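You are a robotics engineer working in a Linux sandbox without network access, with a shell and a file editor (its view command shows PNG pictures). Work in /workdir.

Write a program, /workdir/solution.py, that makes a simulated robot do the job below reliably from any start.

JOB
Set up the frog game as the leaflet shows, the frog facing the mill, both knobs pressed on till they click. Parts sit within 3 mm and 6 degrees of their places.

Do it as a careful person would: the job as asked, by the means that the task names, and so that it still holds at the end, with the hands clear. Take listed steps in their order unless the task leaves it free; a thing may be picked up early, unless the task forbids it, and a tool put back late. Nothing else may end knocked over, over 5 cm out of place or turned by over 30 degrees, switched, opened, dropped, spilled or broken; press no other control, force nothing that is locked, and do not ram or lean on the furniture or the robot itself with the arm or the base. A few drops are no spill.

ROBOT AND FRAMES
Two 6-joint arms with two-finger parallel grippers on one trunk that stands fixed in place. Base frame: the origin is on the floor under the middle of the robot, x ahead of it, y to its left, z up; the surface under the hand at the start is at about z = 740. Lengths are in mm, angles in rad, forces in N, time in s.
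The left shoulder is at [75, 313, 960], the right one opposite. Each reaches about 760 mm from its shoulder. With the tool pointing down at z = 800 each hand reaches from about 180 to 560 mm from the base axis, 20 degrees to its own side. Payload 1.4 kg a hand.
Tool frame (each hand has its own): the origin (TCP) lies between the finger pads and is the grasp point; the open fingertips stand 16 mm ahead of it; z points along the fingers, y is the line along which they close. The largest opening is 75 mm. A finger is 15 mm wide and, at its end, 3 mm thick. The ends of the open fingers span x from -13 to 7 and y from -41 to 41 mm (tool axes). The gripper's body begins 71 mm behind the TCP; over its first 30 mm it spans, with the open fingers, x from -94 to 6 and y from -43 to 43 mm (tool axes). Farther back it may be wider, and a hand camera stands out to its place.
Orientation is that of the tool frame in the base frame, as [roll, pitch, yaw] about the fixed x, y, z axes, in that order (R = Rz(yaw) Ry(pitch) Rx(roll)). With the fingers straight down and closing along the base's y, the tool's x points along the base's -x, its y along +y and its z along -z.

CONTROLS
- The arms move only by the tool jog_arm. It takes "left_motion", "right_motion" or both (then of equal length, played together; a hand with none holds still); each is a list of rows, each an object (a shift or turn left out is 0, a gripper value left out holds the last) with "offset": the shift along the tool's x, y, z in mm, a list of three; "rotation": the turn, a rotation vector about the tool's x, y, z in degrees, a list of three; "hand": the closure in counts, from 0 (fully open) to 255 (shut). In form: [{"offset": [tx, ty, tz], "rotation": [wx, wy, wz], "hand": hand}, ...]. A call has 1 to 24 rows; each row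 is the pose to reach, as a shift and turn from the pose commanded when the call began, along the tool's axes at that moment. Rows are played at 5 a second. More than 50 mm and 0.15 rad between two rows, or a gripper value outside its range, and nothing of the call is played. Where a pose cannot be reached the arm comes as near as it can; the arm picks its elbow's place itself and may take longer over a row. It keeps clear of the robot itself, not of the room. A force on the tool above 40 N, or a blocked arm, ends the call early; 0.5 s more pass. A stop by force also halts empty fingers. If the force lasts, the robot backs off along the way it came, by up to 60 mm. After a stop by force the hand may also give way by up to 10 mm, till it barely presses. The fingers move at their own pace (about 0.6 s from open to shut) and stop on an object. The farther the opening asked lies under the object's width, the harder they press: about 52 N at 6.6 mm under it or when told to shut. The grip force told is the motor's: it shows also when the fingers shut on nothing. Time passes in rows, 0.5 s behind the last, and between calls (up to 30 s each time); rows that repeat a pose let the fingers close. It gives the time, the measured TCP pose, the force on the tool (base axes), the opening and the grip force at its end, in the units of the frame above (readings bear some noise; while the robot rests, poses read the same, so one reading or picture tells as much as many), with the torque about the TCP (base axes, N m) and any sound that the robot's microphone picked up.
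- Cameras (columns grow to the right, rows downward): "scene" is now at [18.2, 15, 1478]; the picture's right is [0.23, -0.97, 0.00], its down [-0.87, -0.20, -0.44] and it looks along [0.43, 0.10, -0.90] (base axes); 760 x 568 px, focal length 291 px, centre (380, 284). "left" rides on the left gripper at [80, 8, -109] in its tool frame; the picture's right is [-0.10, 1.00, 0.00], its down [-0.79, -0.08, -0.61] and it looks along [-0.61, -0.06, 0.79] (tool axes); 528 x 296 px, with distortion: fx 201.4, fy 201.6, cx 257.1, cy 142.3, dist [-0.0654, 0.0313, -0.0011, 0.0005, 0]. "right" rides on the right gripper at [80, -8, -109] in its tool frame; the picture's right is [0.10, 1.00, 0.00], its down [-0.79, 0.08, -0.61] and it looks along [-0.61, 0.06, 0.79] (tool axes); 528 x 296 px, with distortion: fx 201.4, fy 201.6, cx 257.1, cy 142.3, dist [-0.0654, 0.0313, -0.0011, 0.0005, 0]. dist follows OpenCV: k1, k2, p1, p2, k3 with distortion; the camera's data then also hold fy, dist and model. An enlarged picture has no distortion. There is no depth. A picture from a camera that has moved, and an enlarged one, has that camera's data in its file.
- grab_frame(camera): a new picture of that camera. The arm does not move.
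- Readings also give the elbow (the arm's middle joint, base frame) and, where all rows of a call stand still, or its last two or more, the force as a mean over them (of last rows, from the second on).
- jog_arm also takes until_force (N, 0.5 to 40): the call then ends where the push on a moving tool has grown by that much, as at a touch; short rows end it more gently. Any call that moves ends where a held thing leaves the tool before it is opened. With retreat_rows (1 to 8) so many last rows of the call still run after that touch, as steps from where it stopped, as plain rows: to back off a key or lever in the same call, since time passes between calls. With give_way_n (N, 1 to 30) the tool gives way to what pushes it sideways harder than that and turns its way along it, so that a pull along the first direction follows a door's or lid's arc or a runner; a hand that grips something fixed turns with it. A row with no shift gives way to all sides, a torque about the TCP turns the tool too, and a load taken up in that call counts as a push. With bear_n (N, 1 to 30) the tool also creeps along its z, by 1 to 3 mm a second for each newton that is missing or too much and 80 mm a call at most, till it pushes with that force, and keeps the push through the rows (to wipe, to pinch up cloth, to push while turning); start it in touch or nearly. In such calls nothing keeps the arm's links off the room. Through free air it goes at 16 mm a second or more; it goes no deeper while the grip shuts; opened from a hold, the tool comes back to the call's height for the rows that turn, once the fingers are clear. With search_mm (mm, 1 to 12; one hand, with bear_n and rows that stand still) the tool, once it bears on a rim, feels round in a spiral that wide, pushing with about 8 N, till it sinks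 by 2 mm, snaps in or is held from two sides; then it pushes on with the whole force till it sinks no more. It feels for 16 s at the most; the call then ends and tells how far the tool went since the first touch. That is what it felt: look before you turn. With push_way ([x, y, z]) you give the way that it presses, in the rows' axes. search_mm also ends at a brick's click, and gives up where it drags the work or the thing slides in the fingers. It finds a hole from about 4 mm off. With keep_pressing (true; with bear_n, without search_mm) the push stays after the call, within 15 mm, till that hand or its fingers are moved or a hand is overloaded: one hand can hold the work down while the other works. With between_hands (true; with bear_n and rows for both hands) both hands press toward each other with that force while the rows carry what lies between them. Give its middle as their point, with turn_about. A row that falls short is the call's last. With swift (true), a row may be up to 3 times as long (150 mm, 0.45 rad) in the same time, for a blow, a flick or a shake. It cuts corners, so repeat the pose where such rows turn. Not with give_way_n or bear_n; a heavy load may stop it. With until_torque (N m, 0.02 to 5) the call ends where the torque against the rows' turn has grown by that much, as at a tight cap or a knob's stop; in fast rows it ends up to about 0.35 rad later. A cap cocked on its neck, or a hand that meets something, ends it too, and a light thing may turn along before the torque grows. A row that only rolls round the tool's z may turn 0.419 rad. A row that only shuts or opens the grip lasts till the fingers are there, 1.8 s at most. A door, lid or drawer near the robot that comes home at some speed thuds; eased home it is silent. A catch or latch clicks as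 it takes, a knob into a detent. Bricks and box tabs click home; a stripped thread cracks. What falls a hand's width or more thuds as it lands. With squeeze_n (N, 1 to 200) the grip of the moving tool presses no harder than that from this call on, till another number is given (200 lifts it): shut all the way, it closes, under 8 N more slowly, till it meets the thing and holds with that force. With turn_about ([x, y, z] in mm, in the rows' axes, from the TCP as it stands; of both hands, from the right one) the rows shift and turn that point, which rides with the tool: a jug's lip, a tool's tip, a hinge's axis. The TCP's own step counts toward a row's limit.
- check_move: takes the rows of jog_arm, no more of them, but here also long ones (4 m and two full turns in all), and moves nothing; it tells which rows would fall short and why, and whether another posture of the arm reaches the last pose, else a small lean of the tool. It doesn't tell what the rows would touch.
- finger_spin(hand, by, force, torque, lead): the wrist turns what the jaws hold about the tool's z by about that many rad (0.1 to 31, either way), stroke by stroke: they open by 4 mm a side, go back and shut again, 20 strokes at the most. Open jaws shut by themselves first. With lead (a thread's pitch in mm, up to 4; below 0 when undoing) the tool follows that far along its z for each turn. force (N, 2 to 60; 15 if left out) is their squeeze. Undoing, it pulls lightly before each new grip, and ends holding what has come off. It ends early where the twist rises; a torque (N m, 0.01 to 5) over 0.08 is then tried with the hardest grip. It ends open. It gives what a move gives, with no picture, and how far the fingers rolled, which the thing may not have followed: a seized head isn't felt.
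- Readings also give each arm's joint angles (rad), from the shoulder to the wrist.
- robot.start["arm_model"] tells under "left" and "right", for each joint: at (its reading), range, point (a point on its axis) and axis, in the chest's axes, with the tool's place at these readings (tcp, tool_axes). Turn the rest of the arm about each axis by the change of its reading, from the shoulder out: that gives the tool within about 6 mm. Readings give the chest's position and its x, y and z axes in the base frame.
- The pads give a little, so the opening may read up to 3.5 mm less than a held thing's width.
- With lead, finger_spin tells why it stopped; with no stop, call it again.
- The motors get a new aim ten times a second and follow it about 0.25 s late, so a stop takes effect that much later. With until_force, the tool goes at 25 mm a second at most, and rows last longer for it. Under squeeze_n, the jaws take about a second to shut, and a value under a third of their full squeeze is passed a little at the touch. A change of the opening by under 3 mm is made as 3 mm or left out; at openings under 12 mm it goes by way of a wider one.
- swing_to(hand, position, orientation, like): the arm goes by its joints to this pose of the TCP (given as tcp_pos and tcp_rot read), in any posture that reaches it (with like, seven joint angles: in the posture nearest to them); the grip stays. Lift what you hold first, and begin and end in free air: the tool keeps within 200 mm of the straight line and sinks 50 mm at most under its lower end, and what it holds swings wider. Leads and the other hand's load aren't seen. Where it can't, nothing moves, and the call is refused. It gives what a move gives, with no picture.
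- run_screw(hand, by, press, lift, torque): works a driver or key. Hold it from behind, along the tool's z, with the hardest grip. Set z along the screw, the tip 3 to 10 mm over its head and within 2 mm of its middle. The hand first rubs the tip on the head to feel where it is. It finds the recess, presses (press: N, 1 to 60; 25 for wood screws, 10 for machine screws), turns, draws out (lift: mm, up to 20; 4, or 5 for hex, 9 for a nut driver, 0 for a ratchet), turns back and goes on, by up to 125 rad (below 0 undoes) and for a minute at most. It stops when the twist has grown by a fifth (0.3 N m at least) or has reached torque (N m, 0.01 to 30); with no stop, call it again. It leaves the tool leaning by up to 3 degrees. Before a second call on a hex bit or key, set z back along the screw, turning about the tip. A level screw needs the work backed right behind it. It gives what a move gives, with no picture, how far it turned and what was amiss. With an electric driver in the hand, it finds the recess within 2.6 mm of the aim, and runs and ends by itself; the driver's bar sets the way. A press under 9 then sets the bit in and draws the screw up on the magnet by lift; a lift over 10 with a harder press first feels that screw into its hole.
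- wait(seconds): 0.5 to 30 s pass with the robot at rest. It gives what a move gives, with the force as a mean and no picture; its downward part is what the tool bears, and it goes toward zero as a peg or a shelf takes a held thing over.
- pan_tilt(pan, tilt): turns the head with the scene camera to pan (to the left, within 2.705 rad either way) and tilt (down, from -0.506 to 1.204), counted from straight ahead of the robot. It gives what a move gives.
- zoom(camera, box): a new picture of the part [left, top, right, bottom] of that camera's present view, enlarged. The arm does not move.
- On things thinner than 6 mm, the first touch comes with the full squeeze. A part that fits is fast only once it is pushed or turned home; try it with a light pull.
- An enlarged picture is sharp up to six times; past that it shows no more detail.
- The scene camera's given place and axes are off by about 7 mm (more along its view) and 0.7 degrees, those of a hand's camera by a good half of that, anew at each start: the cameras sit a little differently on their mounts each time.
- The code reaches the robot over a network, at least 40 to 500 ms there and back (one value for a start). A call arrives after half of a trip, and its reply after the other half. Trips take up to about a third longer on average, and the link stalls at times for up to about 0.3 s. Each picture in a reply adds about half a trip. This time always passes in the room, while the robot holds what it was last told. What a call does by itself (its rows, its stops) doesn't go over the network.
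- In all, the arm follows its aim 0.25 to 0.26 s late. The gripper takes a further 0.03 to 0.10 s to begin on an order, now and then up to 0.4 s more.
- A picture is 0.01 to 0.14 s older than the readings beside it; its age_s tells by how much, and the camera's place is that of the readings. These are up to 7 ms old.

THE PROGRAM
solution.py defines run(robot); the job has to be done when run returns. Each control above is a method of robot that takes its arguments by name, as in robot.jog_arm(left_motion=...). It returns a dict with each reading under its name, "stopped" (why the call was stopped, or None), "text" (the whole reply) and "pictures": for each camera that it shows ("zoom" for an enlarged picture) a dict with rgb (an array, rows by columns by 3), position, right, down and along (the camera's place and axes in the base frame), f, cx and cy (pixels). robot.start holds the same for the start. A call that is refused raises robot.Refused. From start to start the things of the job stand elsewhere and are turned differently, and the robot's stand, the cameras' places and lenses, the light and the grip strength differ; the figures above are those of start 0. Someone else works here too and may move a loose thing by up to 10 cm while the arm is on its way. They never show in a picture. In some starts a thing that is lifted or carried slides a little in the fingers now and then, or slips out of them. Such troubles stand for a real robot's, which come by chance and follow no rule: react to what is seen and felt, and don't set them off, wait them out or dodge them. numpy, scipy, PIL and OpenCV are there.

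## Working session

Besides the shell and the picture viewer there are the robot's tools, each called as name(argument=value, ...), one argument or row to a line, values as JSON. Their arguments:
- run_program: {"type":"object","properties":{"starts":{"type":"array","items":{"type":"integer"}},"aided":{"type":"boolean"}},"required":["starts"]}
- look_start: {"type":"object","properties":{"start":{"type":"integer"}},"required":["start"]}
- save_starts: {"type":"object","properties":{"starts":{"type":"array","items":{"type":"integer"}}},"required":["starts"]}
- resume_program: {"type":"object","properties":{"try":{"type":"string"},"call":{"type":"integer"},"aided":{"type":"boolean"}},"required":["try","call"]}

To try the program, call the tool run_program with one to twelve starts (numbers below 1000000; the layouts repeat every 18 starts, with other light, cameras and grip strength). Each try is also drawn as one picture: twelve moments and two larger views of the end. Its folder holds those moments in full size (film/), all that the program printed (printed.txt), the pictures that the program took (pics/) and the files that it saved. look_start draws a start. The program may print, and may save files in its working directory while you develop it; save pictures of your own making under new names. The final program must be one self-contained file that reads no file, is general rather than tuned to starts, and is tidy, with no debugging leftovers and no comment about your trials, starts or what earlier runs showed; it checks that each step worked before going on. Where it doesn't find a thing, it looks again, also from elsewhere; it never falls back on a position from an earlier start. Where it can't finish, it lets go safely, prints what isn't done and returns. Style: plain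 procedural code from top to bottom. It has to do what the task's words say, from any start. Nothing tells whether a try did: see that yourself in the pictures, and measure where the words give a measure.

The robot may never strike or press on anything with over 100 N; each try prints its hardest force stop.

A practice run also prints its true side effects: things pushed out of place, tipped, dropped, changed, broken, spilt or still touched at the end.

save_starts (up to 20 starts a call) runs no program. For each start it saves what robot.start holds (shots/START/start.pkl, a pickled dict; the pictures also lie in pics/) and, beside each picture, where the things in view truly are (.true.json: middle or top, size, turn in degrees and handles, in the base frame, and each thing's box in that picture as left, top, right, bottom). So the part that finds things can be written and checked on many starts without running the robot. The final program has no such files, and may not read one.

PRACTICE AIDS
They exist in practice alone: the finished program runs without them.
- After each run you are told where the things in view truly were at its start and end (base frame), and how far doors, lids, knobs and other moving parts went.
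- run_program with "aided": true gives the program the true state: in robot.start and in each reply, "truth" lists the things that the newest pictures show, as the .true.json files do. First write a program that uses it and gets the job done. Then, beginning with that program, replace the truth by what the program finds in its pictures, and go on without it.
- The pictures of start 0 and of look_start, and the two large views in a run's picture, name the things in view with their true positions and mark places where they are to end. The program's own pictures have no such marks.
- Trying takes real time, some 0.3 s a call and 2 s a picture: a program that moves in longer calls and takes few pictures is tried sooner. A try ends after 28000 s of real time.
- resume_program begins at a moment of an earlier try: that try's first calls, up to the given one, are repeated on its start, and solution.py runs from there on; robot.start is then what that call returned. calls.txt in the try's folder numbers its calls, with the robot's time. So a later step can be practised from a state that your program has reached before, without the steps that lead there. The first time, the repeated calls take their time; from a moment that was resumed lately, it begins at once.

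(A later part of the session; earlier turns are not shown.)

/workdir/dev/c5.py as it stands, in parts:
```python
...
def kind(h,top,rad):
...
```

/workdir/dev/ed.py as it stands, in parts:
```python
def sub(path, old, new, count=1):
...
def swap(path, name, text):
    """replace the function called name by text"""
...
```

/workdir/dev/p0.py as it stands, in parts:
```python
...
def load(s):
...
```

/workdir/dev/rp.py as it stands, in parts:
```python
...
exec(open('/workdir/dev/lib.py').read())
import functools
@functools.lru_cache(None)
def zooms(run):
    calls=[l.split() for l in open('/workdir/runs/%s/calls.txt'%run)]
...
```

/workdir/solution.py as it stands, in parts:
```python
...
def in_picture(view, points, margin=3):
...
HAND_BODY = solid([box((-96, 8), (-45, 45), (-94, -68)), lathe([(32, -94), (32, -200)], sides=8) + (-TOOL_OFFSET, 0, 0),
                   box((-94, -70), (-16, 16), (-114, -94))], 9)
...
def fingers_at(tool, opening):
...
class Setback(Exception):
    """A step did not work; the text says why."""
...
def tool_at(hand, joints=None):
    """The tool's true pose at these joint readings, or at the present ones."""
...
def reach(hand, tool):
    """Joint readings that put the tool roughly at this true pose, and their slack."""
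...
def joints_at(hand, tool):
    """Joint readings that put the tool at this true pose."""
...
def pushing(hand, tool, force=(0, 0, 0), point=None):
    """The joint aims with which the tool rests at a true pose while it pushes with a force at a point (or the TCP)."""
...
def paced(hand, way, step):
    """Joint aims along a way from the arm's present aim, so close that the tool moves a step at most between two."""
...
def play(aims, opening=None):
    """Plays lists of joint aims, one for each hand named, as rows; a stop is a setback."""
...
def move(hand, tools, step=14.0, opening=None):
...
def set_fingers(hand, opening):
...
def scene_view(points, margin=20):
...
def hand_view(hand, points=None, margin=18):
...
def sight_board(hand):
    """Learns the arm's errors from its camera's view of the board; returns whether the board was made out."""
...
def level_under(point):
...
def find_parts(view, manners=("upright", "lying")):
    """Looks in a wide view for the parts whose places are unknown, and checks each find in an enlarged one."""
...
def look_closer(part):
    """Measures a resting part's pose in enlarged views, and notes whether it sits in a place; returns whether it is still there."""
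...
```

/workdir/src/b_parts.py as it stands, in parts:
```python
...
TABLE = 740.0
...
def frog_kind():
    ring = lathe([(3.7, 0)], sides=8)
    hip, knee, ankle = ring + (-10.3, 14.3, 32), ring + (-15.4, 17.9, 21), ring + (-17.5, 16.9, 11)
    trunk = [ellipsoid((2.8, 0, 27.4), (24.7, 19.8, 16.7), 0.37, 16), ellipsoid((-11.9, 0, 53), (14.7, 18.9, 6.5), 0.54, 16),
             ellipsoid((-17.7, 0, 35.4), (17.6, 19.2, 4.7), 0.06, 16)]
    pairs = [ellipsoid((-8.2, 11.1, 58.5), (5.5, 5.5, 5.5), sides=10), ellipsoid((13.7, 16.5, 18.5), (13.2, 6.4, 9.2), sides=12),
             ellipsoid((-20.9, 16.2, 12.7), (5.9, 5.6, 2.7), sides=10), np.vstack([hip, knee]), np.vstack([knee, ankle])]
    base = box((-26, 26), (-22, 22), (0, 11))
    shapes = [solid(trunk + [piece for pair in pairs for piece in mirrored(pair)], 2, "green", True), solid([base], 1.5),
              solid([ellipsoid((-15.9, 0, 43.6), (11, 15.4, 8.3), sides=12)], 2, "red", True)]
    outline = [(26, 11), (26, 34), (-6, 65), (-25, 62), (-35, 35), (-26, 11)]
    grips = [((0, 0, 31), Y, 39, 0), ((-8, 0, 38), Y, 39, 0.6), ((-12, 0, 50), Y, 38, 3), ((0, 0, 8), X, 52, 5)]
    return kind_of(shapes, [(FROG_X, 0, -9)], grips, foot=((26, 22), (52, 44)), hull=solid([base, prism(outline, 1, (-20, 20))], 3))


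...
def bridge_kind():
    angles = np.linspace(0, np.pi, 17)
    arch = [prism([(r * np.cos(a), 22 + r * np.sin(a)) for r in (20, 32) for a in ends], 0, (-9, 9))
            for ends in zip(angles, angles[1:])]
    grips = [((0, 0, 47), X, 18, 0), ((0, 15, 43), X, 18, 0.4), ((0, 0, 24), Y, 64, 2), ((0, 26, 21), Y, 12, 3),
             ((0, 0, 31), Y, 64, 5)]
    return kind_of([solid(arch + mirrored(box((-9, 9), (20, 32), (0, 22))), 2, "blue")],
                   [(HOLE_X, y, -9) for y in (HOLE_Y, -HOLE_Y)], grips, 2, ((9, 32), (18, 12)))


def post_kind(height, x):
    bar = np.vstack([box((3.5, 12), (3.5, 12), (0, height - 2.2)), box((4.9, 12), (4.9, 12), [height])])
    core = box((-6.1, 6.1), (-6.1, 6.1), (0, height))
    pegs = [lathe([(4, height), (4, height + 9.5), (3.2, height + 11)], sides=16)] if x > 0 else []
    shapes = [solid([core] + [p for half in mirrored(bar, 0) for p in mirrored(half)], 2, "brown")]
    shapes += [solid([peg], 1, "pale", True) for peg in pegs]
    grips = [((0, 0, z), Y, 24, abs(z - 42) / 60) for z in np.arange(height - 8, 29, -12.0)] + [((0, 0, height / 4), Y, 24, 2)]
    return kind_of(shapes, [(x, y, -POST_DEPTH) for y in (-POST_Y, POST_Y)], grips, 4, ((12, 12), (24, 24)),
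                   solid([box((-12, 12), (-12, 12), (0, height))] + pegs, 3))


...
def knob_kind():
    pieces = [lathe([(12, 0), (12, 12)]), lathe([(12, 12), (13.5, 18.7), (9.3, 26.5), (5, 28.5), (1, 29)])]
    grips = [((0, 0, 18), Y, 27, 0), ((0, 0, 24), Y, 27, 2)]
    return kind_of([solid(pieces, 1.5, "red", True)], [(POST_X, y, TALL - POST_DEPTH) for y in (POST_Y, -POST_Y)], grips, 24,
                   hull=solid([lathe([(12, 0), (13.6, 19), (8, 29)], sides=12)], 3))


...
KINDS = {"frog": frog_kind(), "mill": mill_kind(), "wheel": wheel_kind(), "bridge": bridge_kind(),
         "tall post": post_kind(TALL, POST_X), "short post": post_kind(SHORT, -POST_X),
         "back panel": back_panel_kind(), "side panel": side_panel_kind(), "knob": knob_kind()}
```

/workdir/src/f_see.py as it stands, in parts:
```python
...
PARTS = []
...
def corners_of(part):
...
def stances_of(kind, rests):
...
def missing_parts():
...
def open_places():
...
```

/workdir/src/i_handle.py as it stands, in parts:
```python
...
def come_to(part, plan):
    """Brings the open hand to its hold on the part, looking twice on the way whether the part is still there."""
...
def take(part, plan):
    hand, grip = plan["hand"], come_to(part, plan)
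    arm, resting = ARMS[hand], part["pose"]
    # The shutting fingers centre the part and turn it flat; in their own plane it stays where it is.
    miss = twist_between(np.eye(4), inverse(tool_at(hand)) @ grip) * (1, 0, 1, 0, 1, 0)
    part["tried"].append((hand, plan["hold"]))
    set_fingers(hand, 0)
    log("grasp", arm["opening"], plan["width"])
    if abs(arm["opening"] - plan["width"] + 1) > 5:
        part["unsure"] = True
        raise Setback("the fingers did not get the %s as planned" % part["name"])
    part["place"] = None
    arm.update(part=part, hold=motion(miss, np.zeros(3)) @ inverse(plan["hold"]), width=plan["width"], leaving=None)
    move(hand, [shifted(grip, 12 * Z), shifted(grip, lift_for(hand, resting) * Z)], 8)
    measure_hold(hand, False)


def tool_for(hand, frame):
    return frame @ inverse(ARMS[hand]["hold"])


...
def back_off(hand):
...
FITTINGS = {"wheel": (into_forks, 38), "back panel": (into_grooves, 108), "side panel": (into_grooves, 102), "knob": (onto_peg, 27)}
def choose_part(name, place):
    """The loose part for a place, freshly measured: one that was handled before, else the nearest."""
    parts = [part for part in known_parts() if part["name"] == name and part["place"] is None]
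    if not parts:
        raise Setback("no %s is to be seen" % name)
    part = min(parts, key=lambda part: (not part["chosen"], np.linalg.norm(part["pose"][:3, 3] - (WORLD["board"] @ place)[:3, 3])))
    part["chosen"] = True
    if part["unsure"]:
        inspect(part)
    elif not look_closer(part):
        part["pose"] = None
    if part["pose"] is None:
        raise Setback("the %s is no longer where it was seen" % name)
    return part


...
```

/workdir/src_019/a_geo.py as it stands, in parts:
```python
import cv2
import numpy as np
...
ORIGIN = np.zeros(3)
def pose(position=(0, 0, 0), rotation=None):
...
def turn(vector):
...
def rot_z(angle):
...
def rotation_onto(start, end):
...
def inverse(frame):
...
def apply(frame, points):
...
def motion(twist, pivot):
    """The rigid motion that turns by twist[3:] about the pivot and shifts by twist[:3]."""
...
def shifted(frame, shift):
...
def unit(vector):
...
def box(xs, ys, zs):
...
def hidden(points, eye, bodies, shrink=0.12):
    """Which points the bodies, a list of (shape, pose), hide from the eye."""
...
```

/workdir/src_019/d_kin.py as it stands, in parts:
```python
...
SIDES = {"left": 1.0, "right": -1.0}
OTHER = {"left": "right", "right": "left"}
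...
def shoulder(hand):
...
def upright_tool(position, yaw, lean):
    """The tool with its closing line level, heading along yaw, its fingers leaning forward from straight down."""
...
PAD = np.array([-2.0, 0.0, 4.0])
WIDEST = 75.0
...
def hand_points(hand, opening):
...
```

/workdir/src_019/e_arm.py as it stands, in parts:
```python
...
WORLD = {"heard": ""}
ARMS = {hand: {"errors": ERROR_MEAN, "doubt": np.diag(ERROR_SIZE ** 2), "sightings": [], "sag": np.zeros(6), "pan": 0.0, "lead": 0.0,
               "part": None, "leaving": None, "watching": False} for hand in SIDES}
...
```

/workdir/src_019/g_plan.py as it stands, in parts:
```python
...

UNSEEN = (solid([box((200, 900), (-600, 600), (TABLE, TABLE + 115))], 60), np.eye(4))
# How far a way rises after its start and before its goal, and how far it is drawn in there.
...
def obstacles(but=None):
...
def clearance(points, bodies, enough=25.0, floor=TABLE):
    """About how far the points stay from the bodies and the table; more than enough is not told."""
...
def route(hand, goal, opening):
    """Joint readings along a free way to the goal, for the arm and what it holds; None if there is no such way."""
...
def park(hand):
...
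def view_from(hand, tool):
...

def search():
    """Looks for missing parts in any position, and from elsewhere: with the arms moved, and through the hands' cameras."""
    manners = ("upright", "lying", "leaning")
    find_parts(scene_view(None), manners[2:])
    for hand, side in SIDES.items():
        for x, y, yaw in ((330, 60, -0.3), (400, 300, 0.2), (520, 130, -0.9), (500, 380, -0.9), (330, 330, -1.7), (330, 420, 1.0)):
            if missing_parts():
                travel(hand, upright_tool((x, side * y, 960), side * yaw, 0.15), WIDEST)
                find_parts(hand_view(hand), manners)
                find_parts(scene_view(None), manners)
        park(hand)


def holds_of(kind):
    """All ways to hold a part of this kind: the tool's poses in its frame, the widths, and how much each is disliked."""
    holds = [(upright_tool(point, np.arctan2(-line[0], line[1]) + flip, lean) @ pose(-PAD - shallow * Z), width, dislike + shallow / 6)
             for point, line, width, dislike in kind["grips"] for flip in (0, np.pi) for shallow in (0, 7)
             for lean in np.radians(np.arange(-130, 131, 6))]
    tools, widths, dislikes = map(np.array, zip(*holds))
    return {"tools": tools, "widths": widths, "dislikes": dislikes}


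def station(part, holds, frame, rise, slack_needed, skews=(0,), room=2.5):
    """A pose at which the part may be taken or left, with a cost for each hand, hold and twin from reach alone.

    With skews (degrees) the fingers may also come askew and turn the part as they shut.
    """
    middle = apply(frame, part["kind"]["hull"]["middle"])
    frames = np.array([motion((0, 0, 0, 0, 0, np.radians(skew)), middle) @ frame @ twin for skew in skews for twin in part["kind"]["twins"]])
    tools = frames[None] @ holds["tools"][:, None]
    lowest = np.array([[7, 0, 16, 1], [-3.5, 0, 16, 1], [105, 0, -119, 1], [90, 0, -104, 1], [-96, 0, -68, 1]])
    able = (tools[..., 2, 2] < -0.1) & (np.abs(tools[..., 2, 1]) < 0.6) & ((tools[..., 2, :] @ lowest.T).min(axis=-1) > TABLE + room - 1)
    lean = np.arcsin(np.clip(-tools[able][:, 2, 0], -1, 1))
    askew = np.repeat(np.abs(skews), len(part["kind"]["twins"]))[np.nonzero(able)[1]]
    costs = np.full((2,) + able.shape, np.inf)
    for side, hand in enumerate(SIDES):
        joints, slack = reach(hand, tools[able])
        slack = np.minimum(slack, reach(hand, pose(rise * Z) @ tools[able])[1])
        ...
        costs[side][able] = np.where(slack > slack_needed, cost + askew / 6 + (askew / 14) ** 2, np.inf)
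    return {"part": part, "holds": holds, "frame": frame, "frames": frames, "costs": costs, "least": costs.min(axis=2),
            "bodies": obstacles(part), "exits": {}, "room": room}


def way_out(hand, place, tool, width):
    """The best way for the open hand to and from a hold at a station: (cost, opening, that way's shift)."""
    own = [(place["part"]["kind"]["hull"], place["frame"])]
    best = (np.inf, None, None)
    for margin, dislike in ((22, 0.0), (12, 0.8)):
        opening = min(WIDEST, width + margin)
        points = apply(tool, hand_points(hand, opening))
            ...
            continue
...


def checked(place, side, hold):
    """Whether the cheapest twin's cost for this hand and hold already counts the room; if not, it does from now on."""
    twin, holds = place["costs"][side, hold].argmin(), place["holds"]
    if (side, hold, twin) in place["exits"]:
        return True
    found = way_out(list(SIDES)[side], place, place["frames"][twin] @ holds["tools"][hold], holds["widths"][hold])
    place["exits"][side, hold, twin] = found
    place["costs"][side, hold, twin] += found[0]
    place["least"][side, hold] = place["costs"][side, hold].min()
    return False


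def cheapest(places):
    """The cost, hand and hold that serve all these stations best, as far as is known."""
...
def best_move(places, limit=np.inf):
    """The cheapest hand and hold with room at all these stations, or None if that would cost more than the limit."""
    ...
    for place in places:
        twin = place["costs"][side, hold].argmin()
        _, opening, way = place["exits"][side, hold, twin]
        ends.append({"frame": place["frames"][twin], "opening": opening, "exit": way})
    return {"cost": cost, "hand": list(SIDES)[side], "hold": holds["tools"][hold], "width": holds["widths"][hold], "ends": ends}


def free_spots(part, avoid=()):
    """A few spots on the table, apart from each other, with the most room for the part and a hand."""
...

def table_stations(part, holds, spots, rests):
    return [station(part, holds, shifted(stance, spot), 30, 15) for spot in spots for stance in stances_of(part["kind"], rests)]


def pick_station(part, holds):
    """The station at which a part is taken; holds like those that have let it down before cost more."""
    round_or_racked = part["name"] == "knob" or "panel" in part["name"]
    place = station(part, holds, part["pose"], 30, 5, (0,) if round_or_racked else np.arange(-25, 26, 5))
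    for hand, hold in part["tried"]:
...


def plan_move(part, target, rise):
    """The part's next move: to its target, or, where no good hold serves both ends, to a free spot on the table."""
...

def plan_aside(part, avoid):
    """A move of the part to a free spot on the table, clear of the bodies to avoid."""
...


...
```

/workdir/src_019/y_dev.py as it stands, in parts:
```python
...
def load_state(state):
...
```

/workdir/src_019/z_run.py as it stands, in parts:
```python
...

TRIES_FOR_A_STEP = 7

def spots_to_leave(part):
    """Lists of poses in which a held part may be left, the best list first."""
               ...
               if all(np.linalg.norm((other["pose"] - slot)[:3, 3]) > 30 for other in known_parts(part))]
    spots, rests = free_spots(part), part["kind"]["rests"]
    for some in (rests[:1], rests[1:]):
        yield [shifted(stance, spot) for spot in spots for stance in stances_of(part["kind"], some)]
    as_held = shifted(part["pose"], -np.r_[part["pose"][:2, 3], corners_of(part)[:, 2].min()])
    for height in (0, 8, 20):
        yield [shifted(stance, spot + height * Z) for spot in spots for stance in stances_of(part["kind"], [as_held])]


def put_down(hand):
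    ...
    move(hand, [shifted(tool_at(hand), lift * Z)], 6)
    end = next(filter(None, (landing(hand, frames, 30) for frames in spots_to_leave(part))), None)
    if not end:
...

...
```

```bash
cd /workdir; cat > /tmp/e1.py <<'E'
exec(open('/workdir/dev/ed.py').read())
swap('g_plan.py','holds_of','''
def holds_of(kind):
    """All ways to hold a part of this kind: the tool's poses in its frame, the widths, and how much each is disliked."""
    holds = [(pose(point, rotation_onto(Y, line)) @ upright_tool(ORIGIN, flip, lean) @ pose(-PAD - shallow * Z), width, dislike + shallow / 6)
             for point, line, width, dislike in kind["grips"] for flip in (0, np.pi) for shallow in (0, 7)
             for lean in np.radians(np.arange(-178, 180, 6))]
    tools, widths, dislikes = map(np.array, zip(*holds))
    return {"tools": tools, "widths": widths, "dislikes": dislikes}
''')
sub('b_parts.py','''             ((0, 0, 31), Y, 64, 5)]
''','''             ((0, 0, 31), Y, 64, 5), ((0, 0, 48), Z, 12, 4), ((0, 18.4, 40.4), unit(Y + Z), 12, 4)]
''')
sub('b_parts.py','''+ [((0, 0, height / 4), Y, 24, 2)]
''','''+ [((0, 0, height / 4), Y, 24, 2)]
    grips += [((0, 0, height / 2), Z, height, 4)] * (x < 0)
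''')
sub('b_parts.py','''((0, 0, 24), Y, 27, 2)]''','''((0, 0, 24), Y, 27, 2), ((0, 0, 14.5), Z, 29, 4)]''')
E
python /tmp/e1.py; grep -n "def rotation_onto" -A8 src/a_geo.py; cat > dev/p3.py <<'E'
# planner coverage for fallen parts: p3.py N names...
exec(open('/workdir/dev/rp.py').read())
def log(*a): pass
def scene_for(name,run):
    sts=sorted(glob.glob('/workdir/runs/%s/state_*.pkl'%run),key=lambda p:int(p.split('_')[-1][:-4]))
    for st in sts:
        WORLD.clear(); load_state(pickle.load(open(st,'rb')))
        op=open_places()
        if op and op[0][0]==name and WORLD['board'][0,3]<400 and not missing_parts():
            return min([p for p in PARTS if p['name']==name and p['place'] is None],key=lambda p:np.linalg.norm(p['pose'][:3,3]-(WORLD['board']@op[0][1])[:3,3])),op[0][1]
runs=['018_start%d'%s for s in (0,1,2,4,7,8,9,10,11,13,14)]
rng=np.random.default_rng(int(os.environ.get('SEED',0)))
for name in sys.argv[2:]:
    res=[];t=time.time()
    for n in range(int(sys.argv[1])):
        got=scene_for(name,runs[n%len(runs)])
        if not got: continue
        part,place=got; rests=part['kind']['rests']; k=1+n%(len(rests)-1) if len(rests)>1 else 0
        home=part['pose'][:3,3].copy(); bodies=obstacles(part)
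        for _ in range(200):
            f=pose(np.r_[home[:2]+rng.normal(size=2)*50,TABLE],rot_z(rng.uniform(-3.14,3.14)))@rests[k]
            if clearance(apply(f,part['kind']['points']),bodies,25,0)>8: break
        part['pose']=f; m=apply(f,part['kind']['hull']['middle']); dist=min(np.linalg.norm((m-shoulder(h))[:2]) for h in SIDES); out=''
        for mv in range(5):
            plan=plan_move(part,WORLD['board']@place,FITTINGS.get(name,(0,35))[1])
            if not plan: out+='X'; break
            out+='%s%.0f '%('F' if plan['final'] else 'm',plan['cost'])
            if plan['final']: break
            part['pose']=plan['ends'][1]['frame']
        res.append((k,int(dist),out.strip()))
    print(name,'rests',[r[2,:3].round(1).tolist() for r in rests],'%.0fs'%(time.time()-t),'ok %d/%d'%(sum('F' in r[2] for r in res),len(res)))
    print('   ',' | '.join('r%d %d %s'%r for r in sorted(res)),flush=True)
E
(python dev/p3.py 12 bridge frog mill > /tmp/o1.txt 2>&1 &  python dev/p3.py 12 "tall post" "short post" knob wheel > /tmp/o2.txt 2>&1; wait); cat /tmp/o1.txt /tmp/o2.txt
```

```text
40:def rotation_onto(start, end):
41-    return Rotation.align_vectors([end], [start])[0].as_matrix()
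42-
43-
44-def inverse(frame):
45-    return pose(-frame[:3, :3].T @ frame[:3, 3], frame[:3, :3].T)
46-
47-
48-def apply(frame, points):
bridge rests [[0.0, 0.0, 1.0], [1.0, 0.0, 0.0], [0.0, 0.1, -1.0]] 27s ok 11/12
    r1 434 m12 F1 | r1 474 m14 m11 F1 | r1 478 m12 F1 | r1 483 m12 F1 | r1 523 m17 m11 F1 | r1 591 X | r2 406 m12 m12 F1 | r2 410 m11 m19 F1 | r2 433 m12 m12 F1 | r2 461 m12 m12 F1 | r2 504 m11 m12 F1 | r2 518 m11 m12 F1
frog rests [[0.0, 0.0, 1.0], [1.0, 0.0, 0.2], [0.0, 1.0, -0.1], [0.0, -1.0, -0.1], [-0.7, 0.0, -0.7]] 23s ok 2/12
    r1 635 m3 m4 F1 | r1 654 m3 m4 F1 | r1 665 X | r2 582 X | r2 588 m8 X | r2 638 m21 X | r3 530 m7 m7 m7 m7 m7 | r3 551 m9 X | r3 712 X | r4 541 X | r4 648 X | r4 723 X
mill rests [[0.0, 0.0, 1.0], [0.9, 0.0, -0.4], [-0.0, 0.0, -1.0]] 10s ok 0/12
    r1 397 X | r1 423 X | r1 504 X | r1 515 X | r1 519 X | r1 523 X | r2 420 X | r2 476 X | r2 477 X | r2 487 X | r2 531 X | r2 542 X
tall post rests [[0.0, 0.0, 1.0], [1.0, 0.0, 0.0]] 21s ok 7/11
    r1 470 m12 F5 | r1 493 m13 F4 | r1 496 F16 | r1 586 m11 m20 F5 | r1 598 m13 F9 | r1 632 F15 | r1 633 m17 F9 | r1 669 X | r1 673 X | r1 674 X | r1 751 X
short post rests [[0.0, 0.0, 1.0], [1.0, 0.0, 0.0], [-0.0, 0.0, -1.0]] 33s ok 10/11
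    r1 284 m16 F1 | r1 294 F8 | r1 305 m10 F7 | r1 308 m10 F8 | r1 394 m6 m6 m6 m6 m6 | r2 233 m13 F11 | r2 302 m11 F8 | r2 310 m9 F13 | r2 379 m8 F8 | r2 419 m9 F8 | r2 420 m8 m6 F8
knob rests [[0.0, 0.0, 1.0], [1.0, 0.0, 0.1], [0.9, 0.0, -0.5], [0.4, 0.1, -0.9]] 25s ok 11/11
    r1 269 F8 | r1 309 F6 | r1 324 F12 | r1 354 F8 | r2 228 F11 | r2 287 m6 F9 | r2 450 m7 F6 | r2 451 m10 F6 | r3 306 m15 F7 | r3 373 m11 F6 | r3 456 m10 F6
wheel rests [[0.0, 0.0, 1.0]] 3s ok 12/12
    r0 250 F2 | r0 250 F2 | r0 352 F2 | r0 352 F2 | r0 354 F2 | r0 386 F2 | r0 398 F2 | r0 417 F2 | r0 421 F2 | r0 429 F2 | r0 449 F2 | r0 495 F2
```

```bash
cd /workdir; cat > /tmp/e1.py <<'E'
exec(open('/workdir/dev/ed.py').read())
swap('g_plan.py','holds_of','''
@functools.cache
def holds_of(name):
    """All ways to hold a part of this name: the tool's poses in its frame, the widths, and how much each is disliked."""
    kind = KINDS[name]
    holds = [(pose(point, rotation_onto(Y, line)) @ upright_tool(ORIGIN, flip, lean) @ pose(-PAD - shallow * Z), width, dislike + shallow / 6)
             for point, line, width, dislike in kind["grips"] for flip in (0, np.pi) for shallow in (0, 7)
             for lean in np.radians(np.arange(-178, 180, 6))]
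    holds = [hold for hold in holds if any(clearance(apply(hold[0], hand_points("left", min(WIDEST, hold[1] + margin))),
                                                     [(kind["hull"], np.eye(4))], 4, -999) >= 1 for margin in (22, 12))]
    tools, widths, dislikes = map(np.array, zip(*holds))
    return {"tools": tools, "widths": widths, "dislikes": dislikes}
''')
sub('g_plan.py','''def station(part, holds, frame, rise, slack_needed, skews=(0,), room=2.5):
    """A pose at which the part may be taken or left, with a cost for each hand, hold and twin from reach alone.
''','''def station(part, holds, poses, rise, slack_needed, skews=(0,), room=2.5):
    """A choice of poses at which the part may be taken or left, with a cost for each hand, hold and pose from reach alone.
''')
sub('g_plan.py','''    middle = apply(frame, part["kind"]["hull"]["middle"])
    frames = np.array([motion((0, 0, 0, 0, 0, np.radians(skew)), middle) @ frame @ twin for skew in skews for twin in part["kind"]["twins"]])
''','''    options = [(motion((0, 0, 0, 0, 0, np.radians(skew)), apply(frame, part["kind"]["hull"]["middle"])) @ frame @ twin, frame, abs(skew))
               for frame in poses for skew in skews for twin in part["kind"]["twins"]]
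    frames, poses, askew = map(np.array, zip(*options))
''')
sub('g_plan.py','''    askew = np.repeat(np.abs(skews), len(part["kind"]["twins"]))[np.nonzero(able)[1]]
''','''    askew = askew[np.nonzero(able)[1]]
''')
sub('g_plan.py','''"frame": frame, "frames": frames,''','''"poses": poses, "frames": frames,''')
sub('g_plan.py','''def way_out(hand, place, tool, width):
    """The best way for the open hand to and from a hold at a station: (cost, opening, that way's shift)."""
    own = [(place["part"]["kind"]["hull"], place["frame"])]
''','''def way_out(hand, place, hold, option):
    """The best way for the open hand to and from a hold at one of a station's poses: (cost, opening, that way's shift)."""
    tool, width = place["frames"][option] @ place["holds"]["tools"][hold], place["holds"]["widths"][hold]
    own = [(place["part"]["kind"]["hull"], place["poses"][option])]
''')
swap('g_plan.py','checked','''
def checked(place, side, hold):
    """Whether the cost of the cheapest pose for this hand and hold already counts the room; if not, it does from now on."""
    option = place["costs"][side, hold].argmin()
    if (side, hold, option) in place["exits"]:
        return True
    found = place["exits"][side, hold, option] = way_out(list(SIDES)[side], place, hold, option)
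    place["costs"][side, hold, option] += found[0]
    place["least"][side, hold] = place["costs"][side, hold].min()
    return False
''')
sub('g_plan.py','''        twin = place["costs"][side, hold].argmin()
        _, opening, way = place["exits"][side, hold, twin]
        ends.append({"frame": place["frames"][twin], "opening": opening, "exit": way})''','''        option = place["costs"][side, hold].argmin()
        _, opening, way = place["exits"][side, hold, option]
        ends.append({"frame": place["frames"][option], "opening": opening, "exit": way})''')
swap('g_plan.py','table_stations','''
def grounded(kind, frame):
    """A part's pose shifted so that it touches the level z = 0, its origin over that of the level."""
    return shifted(frame, -np.r_[frame[:2, 3], apply(frame, kind["hull"]["corners"])[:, 2].min()])


def table_poses(kind, spots, rests):
    return [shifted(stance, spot) for spot in spots for stance in stances_of(kind, rests)]


def tipped_rests(kind):
    """The part upright, and tipped only so far that it falls back upright when let go."""
    sizes = np.ptp(kind["hull"]["corners"], axis=0)
    tips = [turn(way * axis * min(0.5, 0.4 * np.arctan(width / sizes[2]))) for axis, width in ((X, sizes[1]), (Y, sizes[0])) for way in (1, -1)]
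    return kind["rests"][:1] + [grounded(kind, pose(rotation=tip)) for tip in tips]
''')
sub('g_plan.py','station(part, holds, part["pose"], 30, 5,','station(part, holds, [part["pose"]], 30, 5,')
swap('g_plan.py','plan_move','''
def by_way_of(start, poses, end, limit=np.inf):
    """The first of the cheapest two moves from one station to another with a stop at one of these poses; None if none is under the limit."""
    stops, best = [station(start["part"], start["holds"], [frame], 30, 15) for frame in poses], None
    for bound, stop in sorted(((cheapest([start, s])[0] + cheapest([s, end])[0], s) for s in stops), key=lambda option: option[0]):
        first = best_move([start, stop], limit - cheapest([stop, end])[0]) if bound < limit else None
        second = first and best_move([stop, end], limit - first["cost"])
        if second:
            best, limit = first, first["cost"] + second["cost"]
    return best


def plan_move(part, target, rise):
    """The part's next move: to its target, or, where no good hold serves both ends, to a free spot on the table."""
    kind, holds = part["kind"], holds_of(part["name"])
    start, end = pick_station(part, holds), station(part, holds, [target], rise, 14)
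    direct, step = best_move([start, end]), None
    limit = direct["cost"] - 4 if direct else np.inf
    if limit > 2 and "panel" not in part["name"]:
        spots = free_spots(part)
        step = by_way_of(start, table_poses(kind, spots, kind["rests"][:1]), end, limit)
        if not step and not direct and spots:
            upright = station(part, holds, table_poses(kind, spots[:2], tipped_rests(kind)), 30, 15)
            step = best_move([start, upright]) or by_way_of(start, table_poses(kind, spots[:2], kind["rests"][1:]), upright)
    return dict(step, final=False) if step else direct and dict(direct, final=True)
''')
swap('g_plan.py','plan_aside','''
def plan_aside(part, avoid=()):
    """A move of the part, lying as it does, to a free spot on the table, clear of the bodies to avoid."""
    holds, poses = holds_of(part["name"]), table_poses(part["kind"], free_spots(part, avoid), [grounded(part["kind"], part["pose"])])
    plan = poses and best_move([pick_station(part, holds), station(part, holds, poses, 30, 15)])
    return plan and dict(plan, final=False)
''')
swap('g_plan.py','landing','''
def landing(hand, poses, rise, twins=True):
    """The best way to leave the held part at one of these poses, as it now sits in the hand; None if there is none."""
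    arm = ARMS[hand]
    holds = {"tools": inverse(arm["hold"])[None], "widths": [arm["width"]], "dislikes": np.zeros(1)}
    place = station(arm["part"], holds, poses, rise, 4, room=0.2)
    place["costs"][list(SIDES).index(OTHER[hand])] = np.inf
    if not twins:
        place["costs"][..., 1:] = np.inf
    place["least"] = place["costs"].min(axis=2)
    best = best_move([place])
    return best and best["ends"][0]
''')
sub('z_run.py','''    spots, rests = free_spots(part), part["kind"]["rests"]
    for some in (rests[:1], rests[1:]):
        yield [shifted(stance, spot) for spot in spots for stance in stances_of(part["kind"], some)]
    as_held = shifted(part["pose"], -np.r_[part["pose"][:2, 3], corners_of(part)[:, 2].min()])
    for height in (0, 8, 20):
        yield [shifted(stance, spot + height * Z) for spot in spots for stance in stances_of(part["kind"], [as_held])]
''','''    spots, kind = free_spots(part), part["kind"]
    for rests in (kind["rests"][:1], tipped_rests(kind), kind["rests"][1:]):
        yield table_poses(kind, spots, rests)
    for height in (0, 8, 20):
        yield table_poses(kind, spots, [shifted(grounded(kind, part["pose"]), height * Z)])
''')
sub('z_run.py','for frames in spots_to_leave(part))), None)','for frames in spots_to_leave(part) if frames)), None)')
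sub('a_geo.py','import cv2','import functools\n\nimport cv2')
sub('b_parts.py','''((0, 0, 8), X, 52, 5)]''','''((0, 0, 8), X, 52, 5),
             ((-4.5, 0, 34), X, 61, 6), ((-7, 0, 32), Z, 64, 7)]''')
E
python /tmp/e1.py; head -14 src/a_geo.py; python --version; (python dev/p3.py 12 bridge frog mill > /tmp/o1.txt 2>&1 &  python dev/p3.py 12 "tall post" "short post" knob > /tmp/o2.txt 2>&1; wait); cat /tmp/o1.txt /tmp/o2.txt
```

```text
import functools

import cv2
import numpy as np
from scipy.spatial import ConvexHull
from scipy.spatial.transform import Rotation

# ---------------------------------------------------------------- poses (4 x 4, mm)

X, Y, Z = np.eye(3)
ORIGIN = np.zeros(3)


def pose(position=(0, 0, 0), rotation=None):
Python 3.13.15
bridge rests [[0.0, 0.0, 1.0], [1.0, 0.0, 0.0], [0.0, 0.1, -1.0]] 29s ok 11/12
    r1 434 m12 F1 | r1 474 m14 m11 F1 | r1 478 m12 F1 | r1 483 m12 F1 | r1 523 m17 m11 F1 | r1 591 X | r2 406 m12 m12 F1 | r2 410 m12 m12 F1 | r2 433 m12 m12 F1 | r2 461 m12 m12 F1 | r2 504 m11 m12 F1 | r2 518 m11 m12 F1
frog rests [[0.0, 0.0, 1.0], [1.0, 0.0, 0.2], [0.0, 1.0, -0.1], [0.0, -1.0, -0.1], [-0.7, 0.0, -0.7]] 16s ok 10/12
    r1 635 m3 m5 F1 | r1 654 m3 m4 F1 | r1 665 m19 m4 F2 | r2 582 m14 F1 | r2 588 m7 m20 F1 | r2 638 m16 F1 | r3 530 m14 F1 | r3 551 m17 F1 | r3 712 m16 m24 F1 | r4 541 m3 m19 F1 | r4 648 X | r4 723 X
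mill rests [[0.0, 0.0, 1.0], [0.9, 0.0, -0.4], [-0.0, 0.0, -1.0]] 30s ok 12/12
    r1 397 m3 m6 F1 | r1 423 m11 F1 | r1 504 m5 m6 F1 | r1 515 m5 m6 F1 | r1 519 m5 m6 F1 | r1 523 m6 m8 F1 | r2 420 m5 m6 m1 F1 | r2 476 m6 m6 F1 | r2 477 m5 m6 F1 | r2 487 m5 m6 F1 | r2 531 m5 m6 F1 | r2 542 m5 m6 F1
tall post rests [[0.0, 0.0, 1.0], [1.0, 0.0, 0.0]] 26s ok 7/11
    r1 470 m12 F5 | r1 493 m13 F4 | r1 496 F16 | r1 586 m11 F8 | r1 598 m13 F8 | r1 632 F15 | r1 633 m17 F7 | r1 669 X | r1 673 X | r1 674 X | r1 751 X
short post rests [[0.0, 0.0, 1.0], [1.0, 0.0, 0.0], [-0.0, 0.0, -1.0]] 38s ok 11/11
    r1 284 m16 F1 | r1 294 F8 | r1 305 m10 F11 | r1 308 m10 F8 | r1 394 m6 F8 | r2 233 m13 F8 | r2 302 m11 F8 | r2 310 m9 F8 | r2 379 m8 F8 | r2 419 m9 F8 | r2 420 m8 F11
knob rests [[0.0, 0.0, 1.0], [1.0, 0.0, 0.1], [0.9, 0.0, -0.5], [0.4, 0.1, -0.9]] 48s ok 11/11
    r1 269 F8 | r1 309 F6 | r1 324 F12 | r1 354 F8 | r2 228 F11 | r2 287 m6 F6 | r2 450 m7 F7 | r2 451 m10 F7 | r3 306 m15 F7 | r3 373 m10 F6 | r3 456 m10 F7
```

```bash
cd /workdir; grep -n "def hidden" -A22 src/a_geo.py; cat dev/build.sh; cat > /tmp/e1.py <<'E'
exec(open('/workdir/dev/ed.py').read())
swap('g_plan.py','search','''
def search():
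    """Looks for missing parts in any position, and from elsewhere: with the hands' cameras, above all where the scene camera cannot see."""
    manners, things = ("upright", "lying", "leaning"), obstacles()
    find_parts(scene_view(None), manners[2:])
    spots = np.array([spot + (level_under(spot) + 12) * Z for spot in box(np.arange(170, 800, 25), np.arange(-640, 641, 25), [0])])
    worth = np.where(hidden(spots, WORLD["overview"]["pose"][:3, 3], things), 1.0, 0.04)

    def in_sight(hand, tool):
        view = view_from(hand, tool)
        seen = in_picture(view, spots, 25) & (np.linalg.norm(spots - view["pose"][:3, 3], axis=1) < 480)
        seen[seen] = ~hidden(spots[seen], view["pose"][:3, 3], things + fingers_at(tool, WIDEST) + [(HAND_BODY, tool)])
        return seen

    for hand, side in 2 * list(SIDES.items()):
        for _ in range(2):
            if missing_parts():
                tools = [upright_tool((x, side * y, z), yaw, lean) for x, y, z, yaw, lean
                         in DICE.uniform((240, 0, 900, -2.5, -0.4), (700, 560, 990, 2.5, 0.8), (400, 5))]
                tools = [tool for tool in tools if reach(hand, tool)[1] > 20 and clearance(apply(tool, hand_points(hand, WIDEST)), things, 30) > 29]
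                tool = max(tools, key=lambda tool: worth @ in_sight(hand, tool))
                worth[in_sight(hand, tool)] *= 0.1
                travel(hand, tool, WIDEST)
                sight_board(hand)
                find_parts(hand_view(hand), manners)
                find_parts(scene_view(None), manners)
        park(hand)
''')
sub('g_plan.py','''UNSEEN = (''','''DICE = np.random.default_rng(0)
UNSEEN = (''')
sub('g_plan.py','''def landing(''','''def plan_draw(part):
    """How the shut fingers can press on a part and draw it to nearer or freer ground; None if they cannot."""
    skin, bodies, options = part["kind"]["shapes"][0]["skin"], obstacles(part), []
    tops = apply(part["pose"], skin[:, :3])[skin[:, 3:] @ part["pose"][2, :3] > 0.7]
    tops = tops[tops[:, 2] > tops[:, 2].max() - 4]
    tops = [tops[np.linalg.norm(tops - top, axis=1) < 14].mean(axis=0) for top in tops[::1 + len(tops) // 12]]
    points, middle = apply(part["pose"], part["kind"]["points"]), apply(part["pose"], part["kind"]["hull"]["middle"])
    hand = "left" if middle[1] > 0 else "right"
    out, fingers = (middle - shoulder(hand)) * (1, 1, 0), hand_points(hand, 0)
    for angle, length, _ in box(np.radians(np.arange(0, 360, 20)), (50, 90, 130), [0]):
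        way = length * rot_z(angle) @ unit(out)
        rooms = [clearance(points + share * way, bodies, 50, 0) for share in np.linspace(0, 1, 7)]
        if min(rooms[1:]) > min(8, rooms[0]) and 230 < (middle + way)[0] and abs((middle + way)[1]) < 580:
            options.append((abs(np.linalg.norm(out + way) - 380) / 3 - rooms[-1] + length / 12, way))
    best = (np.inf, None)
    for cost, way in sorted(options, key=lambda option: option[0])[:12]:
        for top in tops:
            for lean, roll, _ in box((0.2, 0.5, 0.75, 0.9, 1.0, 1.1, 1.2), (0, 1, -1), [0]):
                tool = upright_tool(ORIGIN, np.arctan2(out[1], out[0]), lean) @ pose(rotation=rot_z(roll))
                tips = apply(tool, box((-3.5, 7), (-2.6, 2.6), [16]))
                tool = shifted(tool, top - tips[tips[:, 2] < tips[:, 2].min() + 0.5].mean(axis=0))
                total = cost + 12 * lean + 3 * abs(roll) + np.linalg.norm(top - middle - 0.25 * way) / 5
                tools = np.array([shifted(tool, shift) for shift in (40 * Z, ORIGIN, way / 3, 2 * way / 3, way, way + 40 * Z)])
                if total < best[0] and reach(hand, tools)[1].min() > 4 and all(clearance(apply(t, fingers), bodies, 6) > 3 for t in tools):
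                    best = (total, {"hand": hand, "hold": inverse(part["pose"]) @ shifted(tool, 4 * Z), "way": way,
                                    "ends": [{"frame": part["pose"], "opening": 0, "exit": 36 * Z}]})
    return best[1]


def landing(''')
sub('i_handle.py','''    hand, grip = plan["hand"], come_to(part, plan)
    arm, resting = ARMS[hand], part["pose"]
''','''    part["tried"].append((plan["hand"], plan["hold"]))
    hand, grip = plan["hand"], come_to(part, plan)
    arm, resting = ARMS[hand], part["pose"]
''')
sub('i_handle.py','''    part["tried"].append((hand, plan["hold"]))
    set_fingers''','''    set_fingers''')
sub('i_handle.py','''def tool_for(hand, frame):''','''def draw_near(part):
    """Presses on a part that no hold can get at, and draws it to a better spot."""
    plan = plan_draw(part)
    if not plan:
        part["unsure"] = True
        raise Setback("there is no way to get at the %s" % part["name"])
    log("DRAW", part["name"], part["pose"][:3, 3], plan["way"], (part["pose"] @ plan["hold"])[:3, 2] * 10)
    hand, way, tool = plan["hand"], plan["way"], shifted(come_to(part, plan), -4 * Z)
    tools = [shifted(tool, share * way) for share in np.linspace(0, 1, 10)]
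    play({hand: paced(hand, [pushing(hand, tool, -4 * Z, apply(tool, 16 * Z))], 3)})
    log("pressed", tool_at(hand)[:3, 3] - tool[:3, 3])
    play({hand: paced(hand, [pushing(hand, tool, 2 * unit(way) - 4 * Z, apply(tool, 16 * Z)) for tool in tools], 8)})
    log("drawn", tool_at(hand)[:3, 3] - tools[-1][:3, 3])
    part["pose"] = shifted(part["pose"], way)
    back_off(hand)
    park(hand)
    part["pose"] = None


def tool_for(hand, frame):''')
sub('i_handle.py','''    if not plan:
        part["unsure"] = True
        raise Setback("there is no way to take the %s to its place" % name)
''','''    if not plan:
        draw_near(part)
        return
''')
sub('i_handle.py','''    if not look_closer(part):
        part.update(pose=None, place=None)
    log("DONE"''','''    if np.abs(part["pose"][2, :3]).max() < 0.999 or not look_closer(part):
        part.update(pose=None, place=None)
    log("DONE"''')
sub('z_run.py','TRIES_FOR_A_STEP = 7','TRIES_FOR_A_STEP = 10')
E
python /tmp/e1.py
cat > dev/chaos.py <<'E'


# ---- dev only: drop parts on purpose
CH = {"skip": [], "dropped": [], "tries": {}, "rng": None, "names": None}
plain_open, plain_travel, plain_work, plain_ready = open_places, travel, work_on, get_ready
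SETS = __SETS__


def get_ready(robot):
    plain_ready(robot)
    CH["rng"] = np.random.default_rng(int(abs(robot.start["left_tcp_pos"][0] * 10 + robot.start["right_tcp_pos"][1] * 1000)) + __SEED__)
    CH["names"] = SETS[CH["rng"].integers(len(SETS))]
    log("CHAOS set", CH["names"])


def open_places():
    return [(n, p) for n, p in plain_open() if (CH["names"] is None or n in CH["names"] or "." + n in CH["names"]) and not any(p is q for q in CH["skip"])]


def work_on(name, place):
    key = name + str(place[:2, 3])
    CH["tries"][key] = CH["tries"].get(key, 0) + 1
    if CH["tries"][key] >= __MOST__:
        CH["skip"].append(place)
        log("GIVEN UP", name)
        return
    plain_work(name, place)


def travel(hand, tool, opening=None):
    part = ARMS[hand]["part"]
    if not part or part["name"] not in CH["names"] or any(part is p for p in CH["dropped"]):
        return plain_travel(hand, tool, opening)
    CH["dropped"].append(part)
    way = route(hand, joints_at(hand, tool), ARMS[hand]["opening"])
    if not way:
        return plain_travel(hand, tool, opening)
    ARMS[hand].update(sag=np.zeros(6), watching=False)
    rows = paced(hand, way, 30)[:CH["rng"].integers(2, 10)]
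    play({hand: rows})
    log("CHAOS drop", part["name"], len(rows), part["pose"][:3, 3])
    try:
        play({hand: [ARMS[hand]["aim"]] * 2}, min(WIDEST, ARMS[hand]["opening"] + 12))
        move(hand, [shifted(tool_at(hand), 30 * Z)])
    finally:
        set_fingers(hand, 0)
    raise Setback("CHAOS: the held thing left the tool")
E
cat > dev/buildc.sh <<'E'
#!/bin/sh
# buildc.sh SETS SEED MOST
cd /workdir; sh dev/build.sh; sed "s/__SETS__/$1/; s/__SEED__/$2/; s/__MOST__/$3/" dev/chaos.py >> solution.py; python -c "import ast;ast.parse(open('/workdir/solution.py').read())"
E
sed -i "s/            if not plan: out+='X'; break/            if not plan:\n                t1=time.time(); d=plan_draw(part)\n                if not d: out+='X'; break\n                out+='d(%.0fs) '%(time.time()-t1); part['pose']=shifted(part['pose'],d['way']); continue/; s/for mv in range(5)/for mv in range(6)/" dev/p3.py
(SEED=1 python dev/p3.py 11 frog bridge > /tmp/o1.txt 2>&1 &  SEED=1 python dev/p3.py 22 "tall post"  > /tmp/o2.txt 2>&1; wait); cat /tmp/o1.txt /tmp/o2.txt
```

```text
151:def hidden(points, eye, bodies, shrink=0.12):
152-    """Which points the bodies, a list of (shape, pose), hide from the eye."""
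153-    result = np.zeros(len(points), bool)
154-    rays = points - eye
155-    lengths = np.sum(rays * rays, axis=1)
156-    for shape, frame in bodies:
157-        middle = apply(frame, shape["middle"]) - eye
158-        nearest = np.clip(rays @ middle / lengths, 0, 1)[:, None] * rays
159-        near = np.flatnonzero(~result & (np.linalg.norm(nearest - middle, axis=1) < shape["radius"] + 3))
160-        if len(near):
161-            planes = shape["planes"]
162-            room = -(planes[:, :3] @ apply(inverse(frame), eye) + planes[:, 3] + shrink)
163-            rate = rays[near] @ frame[:3, :3] @ planes[:, :3].T
164-            rate[np.abs(rate) < 1e-9] = 1e-9
165-            crossing = room / rate
166-            enter = np.maximum.reduceat(np.where(rate < 0, crossing, 0), shape["starts"], axis=1)
167-            leave = np.minimum.reduceat(np.where(rate > 0, crossing, 1), shape["starts"], axis=1)
168-            result[near] = (np.maximum(enter, 0) < np.minimum(leave, 1)).any(axis=1)
169-    return result
170-
cd /workdir; cat src/[a-z]_*.py > solution.py; python -c "import ast;ast.parse(open('solution.py').read())"; wc -l solution.py
frog rests [[0.0, 0.0, 1.0], [1.0, 0.0, 0.2], [0.0, 1.0, -0.1], [0.0, -1.0, -0.1], [-0.7, 0.0, -0.7]] 17s ok 11/11
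    r1 564 m3 F1 | r1 572 m3 F1 | r1 652 m7 m2 m1 F2 | r2 571 m11 m12 F1 | r2 608 m10 m20 F1 | r2 610 m8 m14 F1 | r3 580 F19 | r3 592 F20 | r3 616 m12 m17 F1 | r4 551 m5 m17 F1 | r4 602 m17 F1
bridge rests [[0.0, 0.0, 1.0], [1.0, 0.0, 0.0], [0.0, 0.1, -1.0]] 42s ok 11/11
    r1 419 m13 m12 F1 | r1 467 m13 m11 F1 | r1 497 m14 m11 F1 | r1 500 m15 m11 F1 | r1 548 m16 m12 F1 | r1 580 m17 m12 F1 | r2 419 m12 m12 F1 | r2 441 m12 m12 F1 | r2 460 m12 m12 F1 | r2 470 m12 m12 F1 | r2 507 m12 m12 F1
tall post rests [[0.0, 0.0, 1.0], [1.0, 0.0, 0.0]] 58s ok 14/20
    r1 310 F16 | r1 376 m14 F5 | r1 402 F8 | r1 450 F10 | r1 509 F10 | r1 509 F9 | r1 510 m12 F4 | r1 515 F8 | r1 530 F12 | r1 541 F13 | r1 601 d(1s) m20 F7 | r1 632 m18 F7 | r1 637 m19 F8 | r1 640 d(1s) d(1s) d(1s) d(1s) d(1s) d(1s) | r1 644 X | r1 666 d(1s) d(1s) m10 F7 | r1 676 X | r1 688 X | r1 695 X | r1 748 X
```

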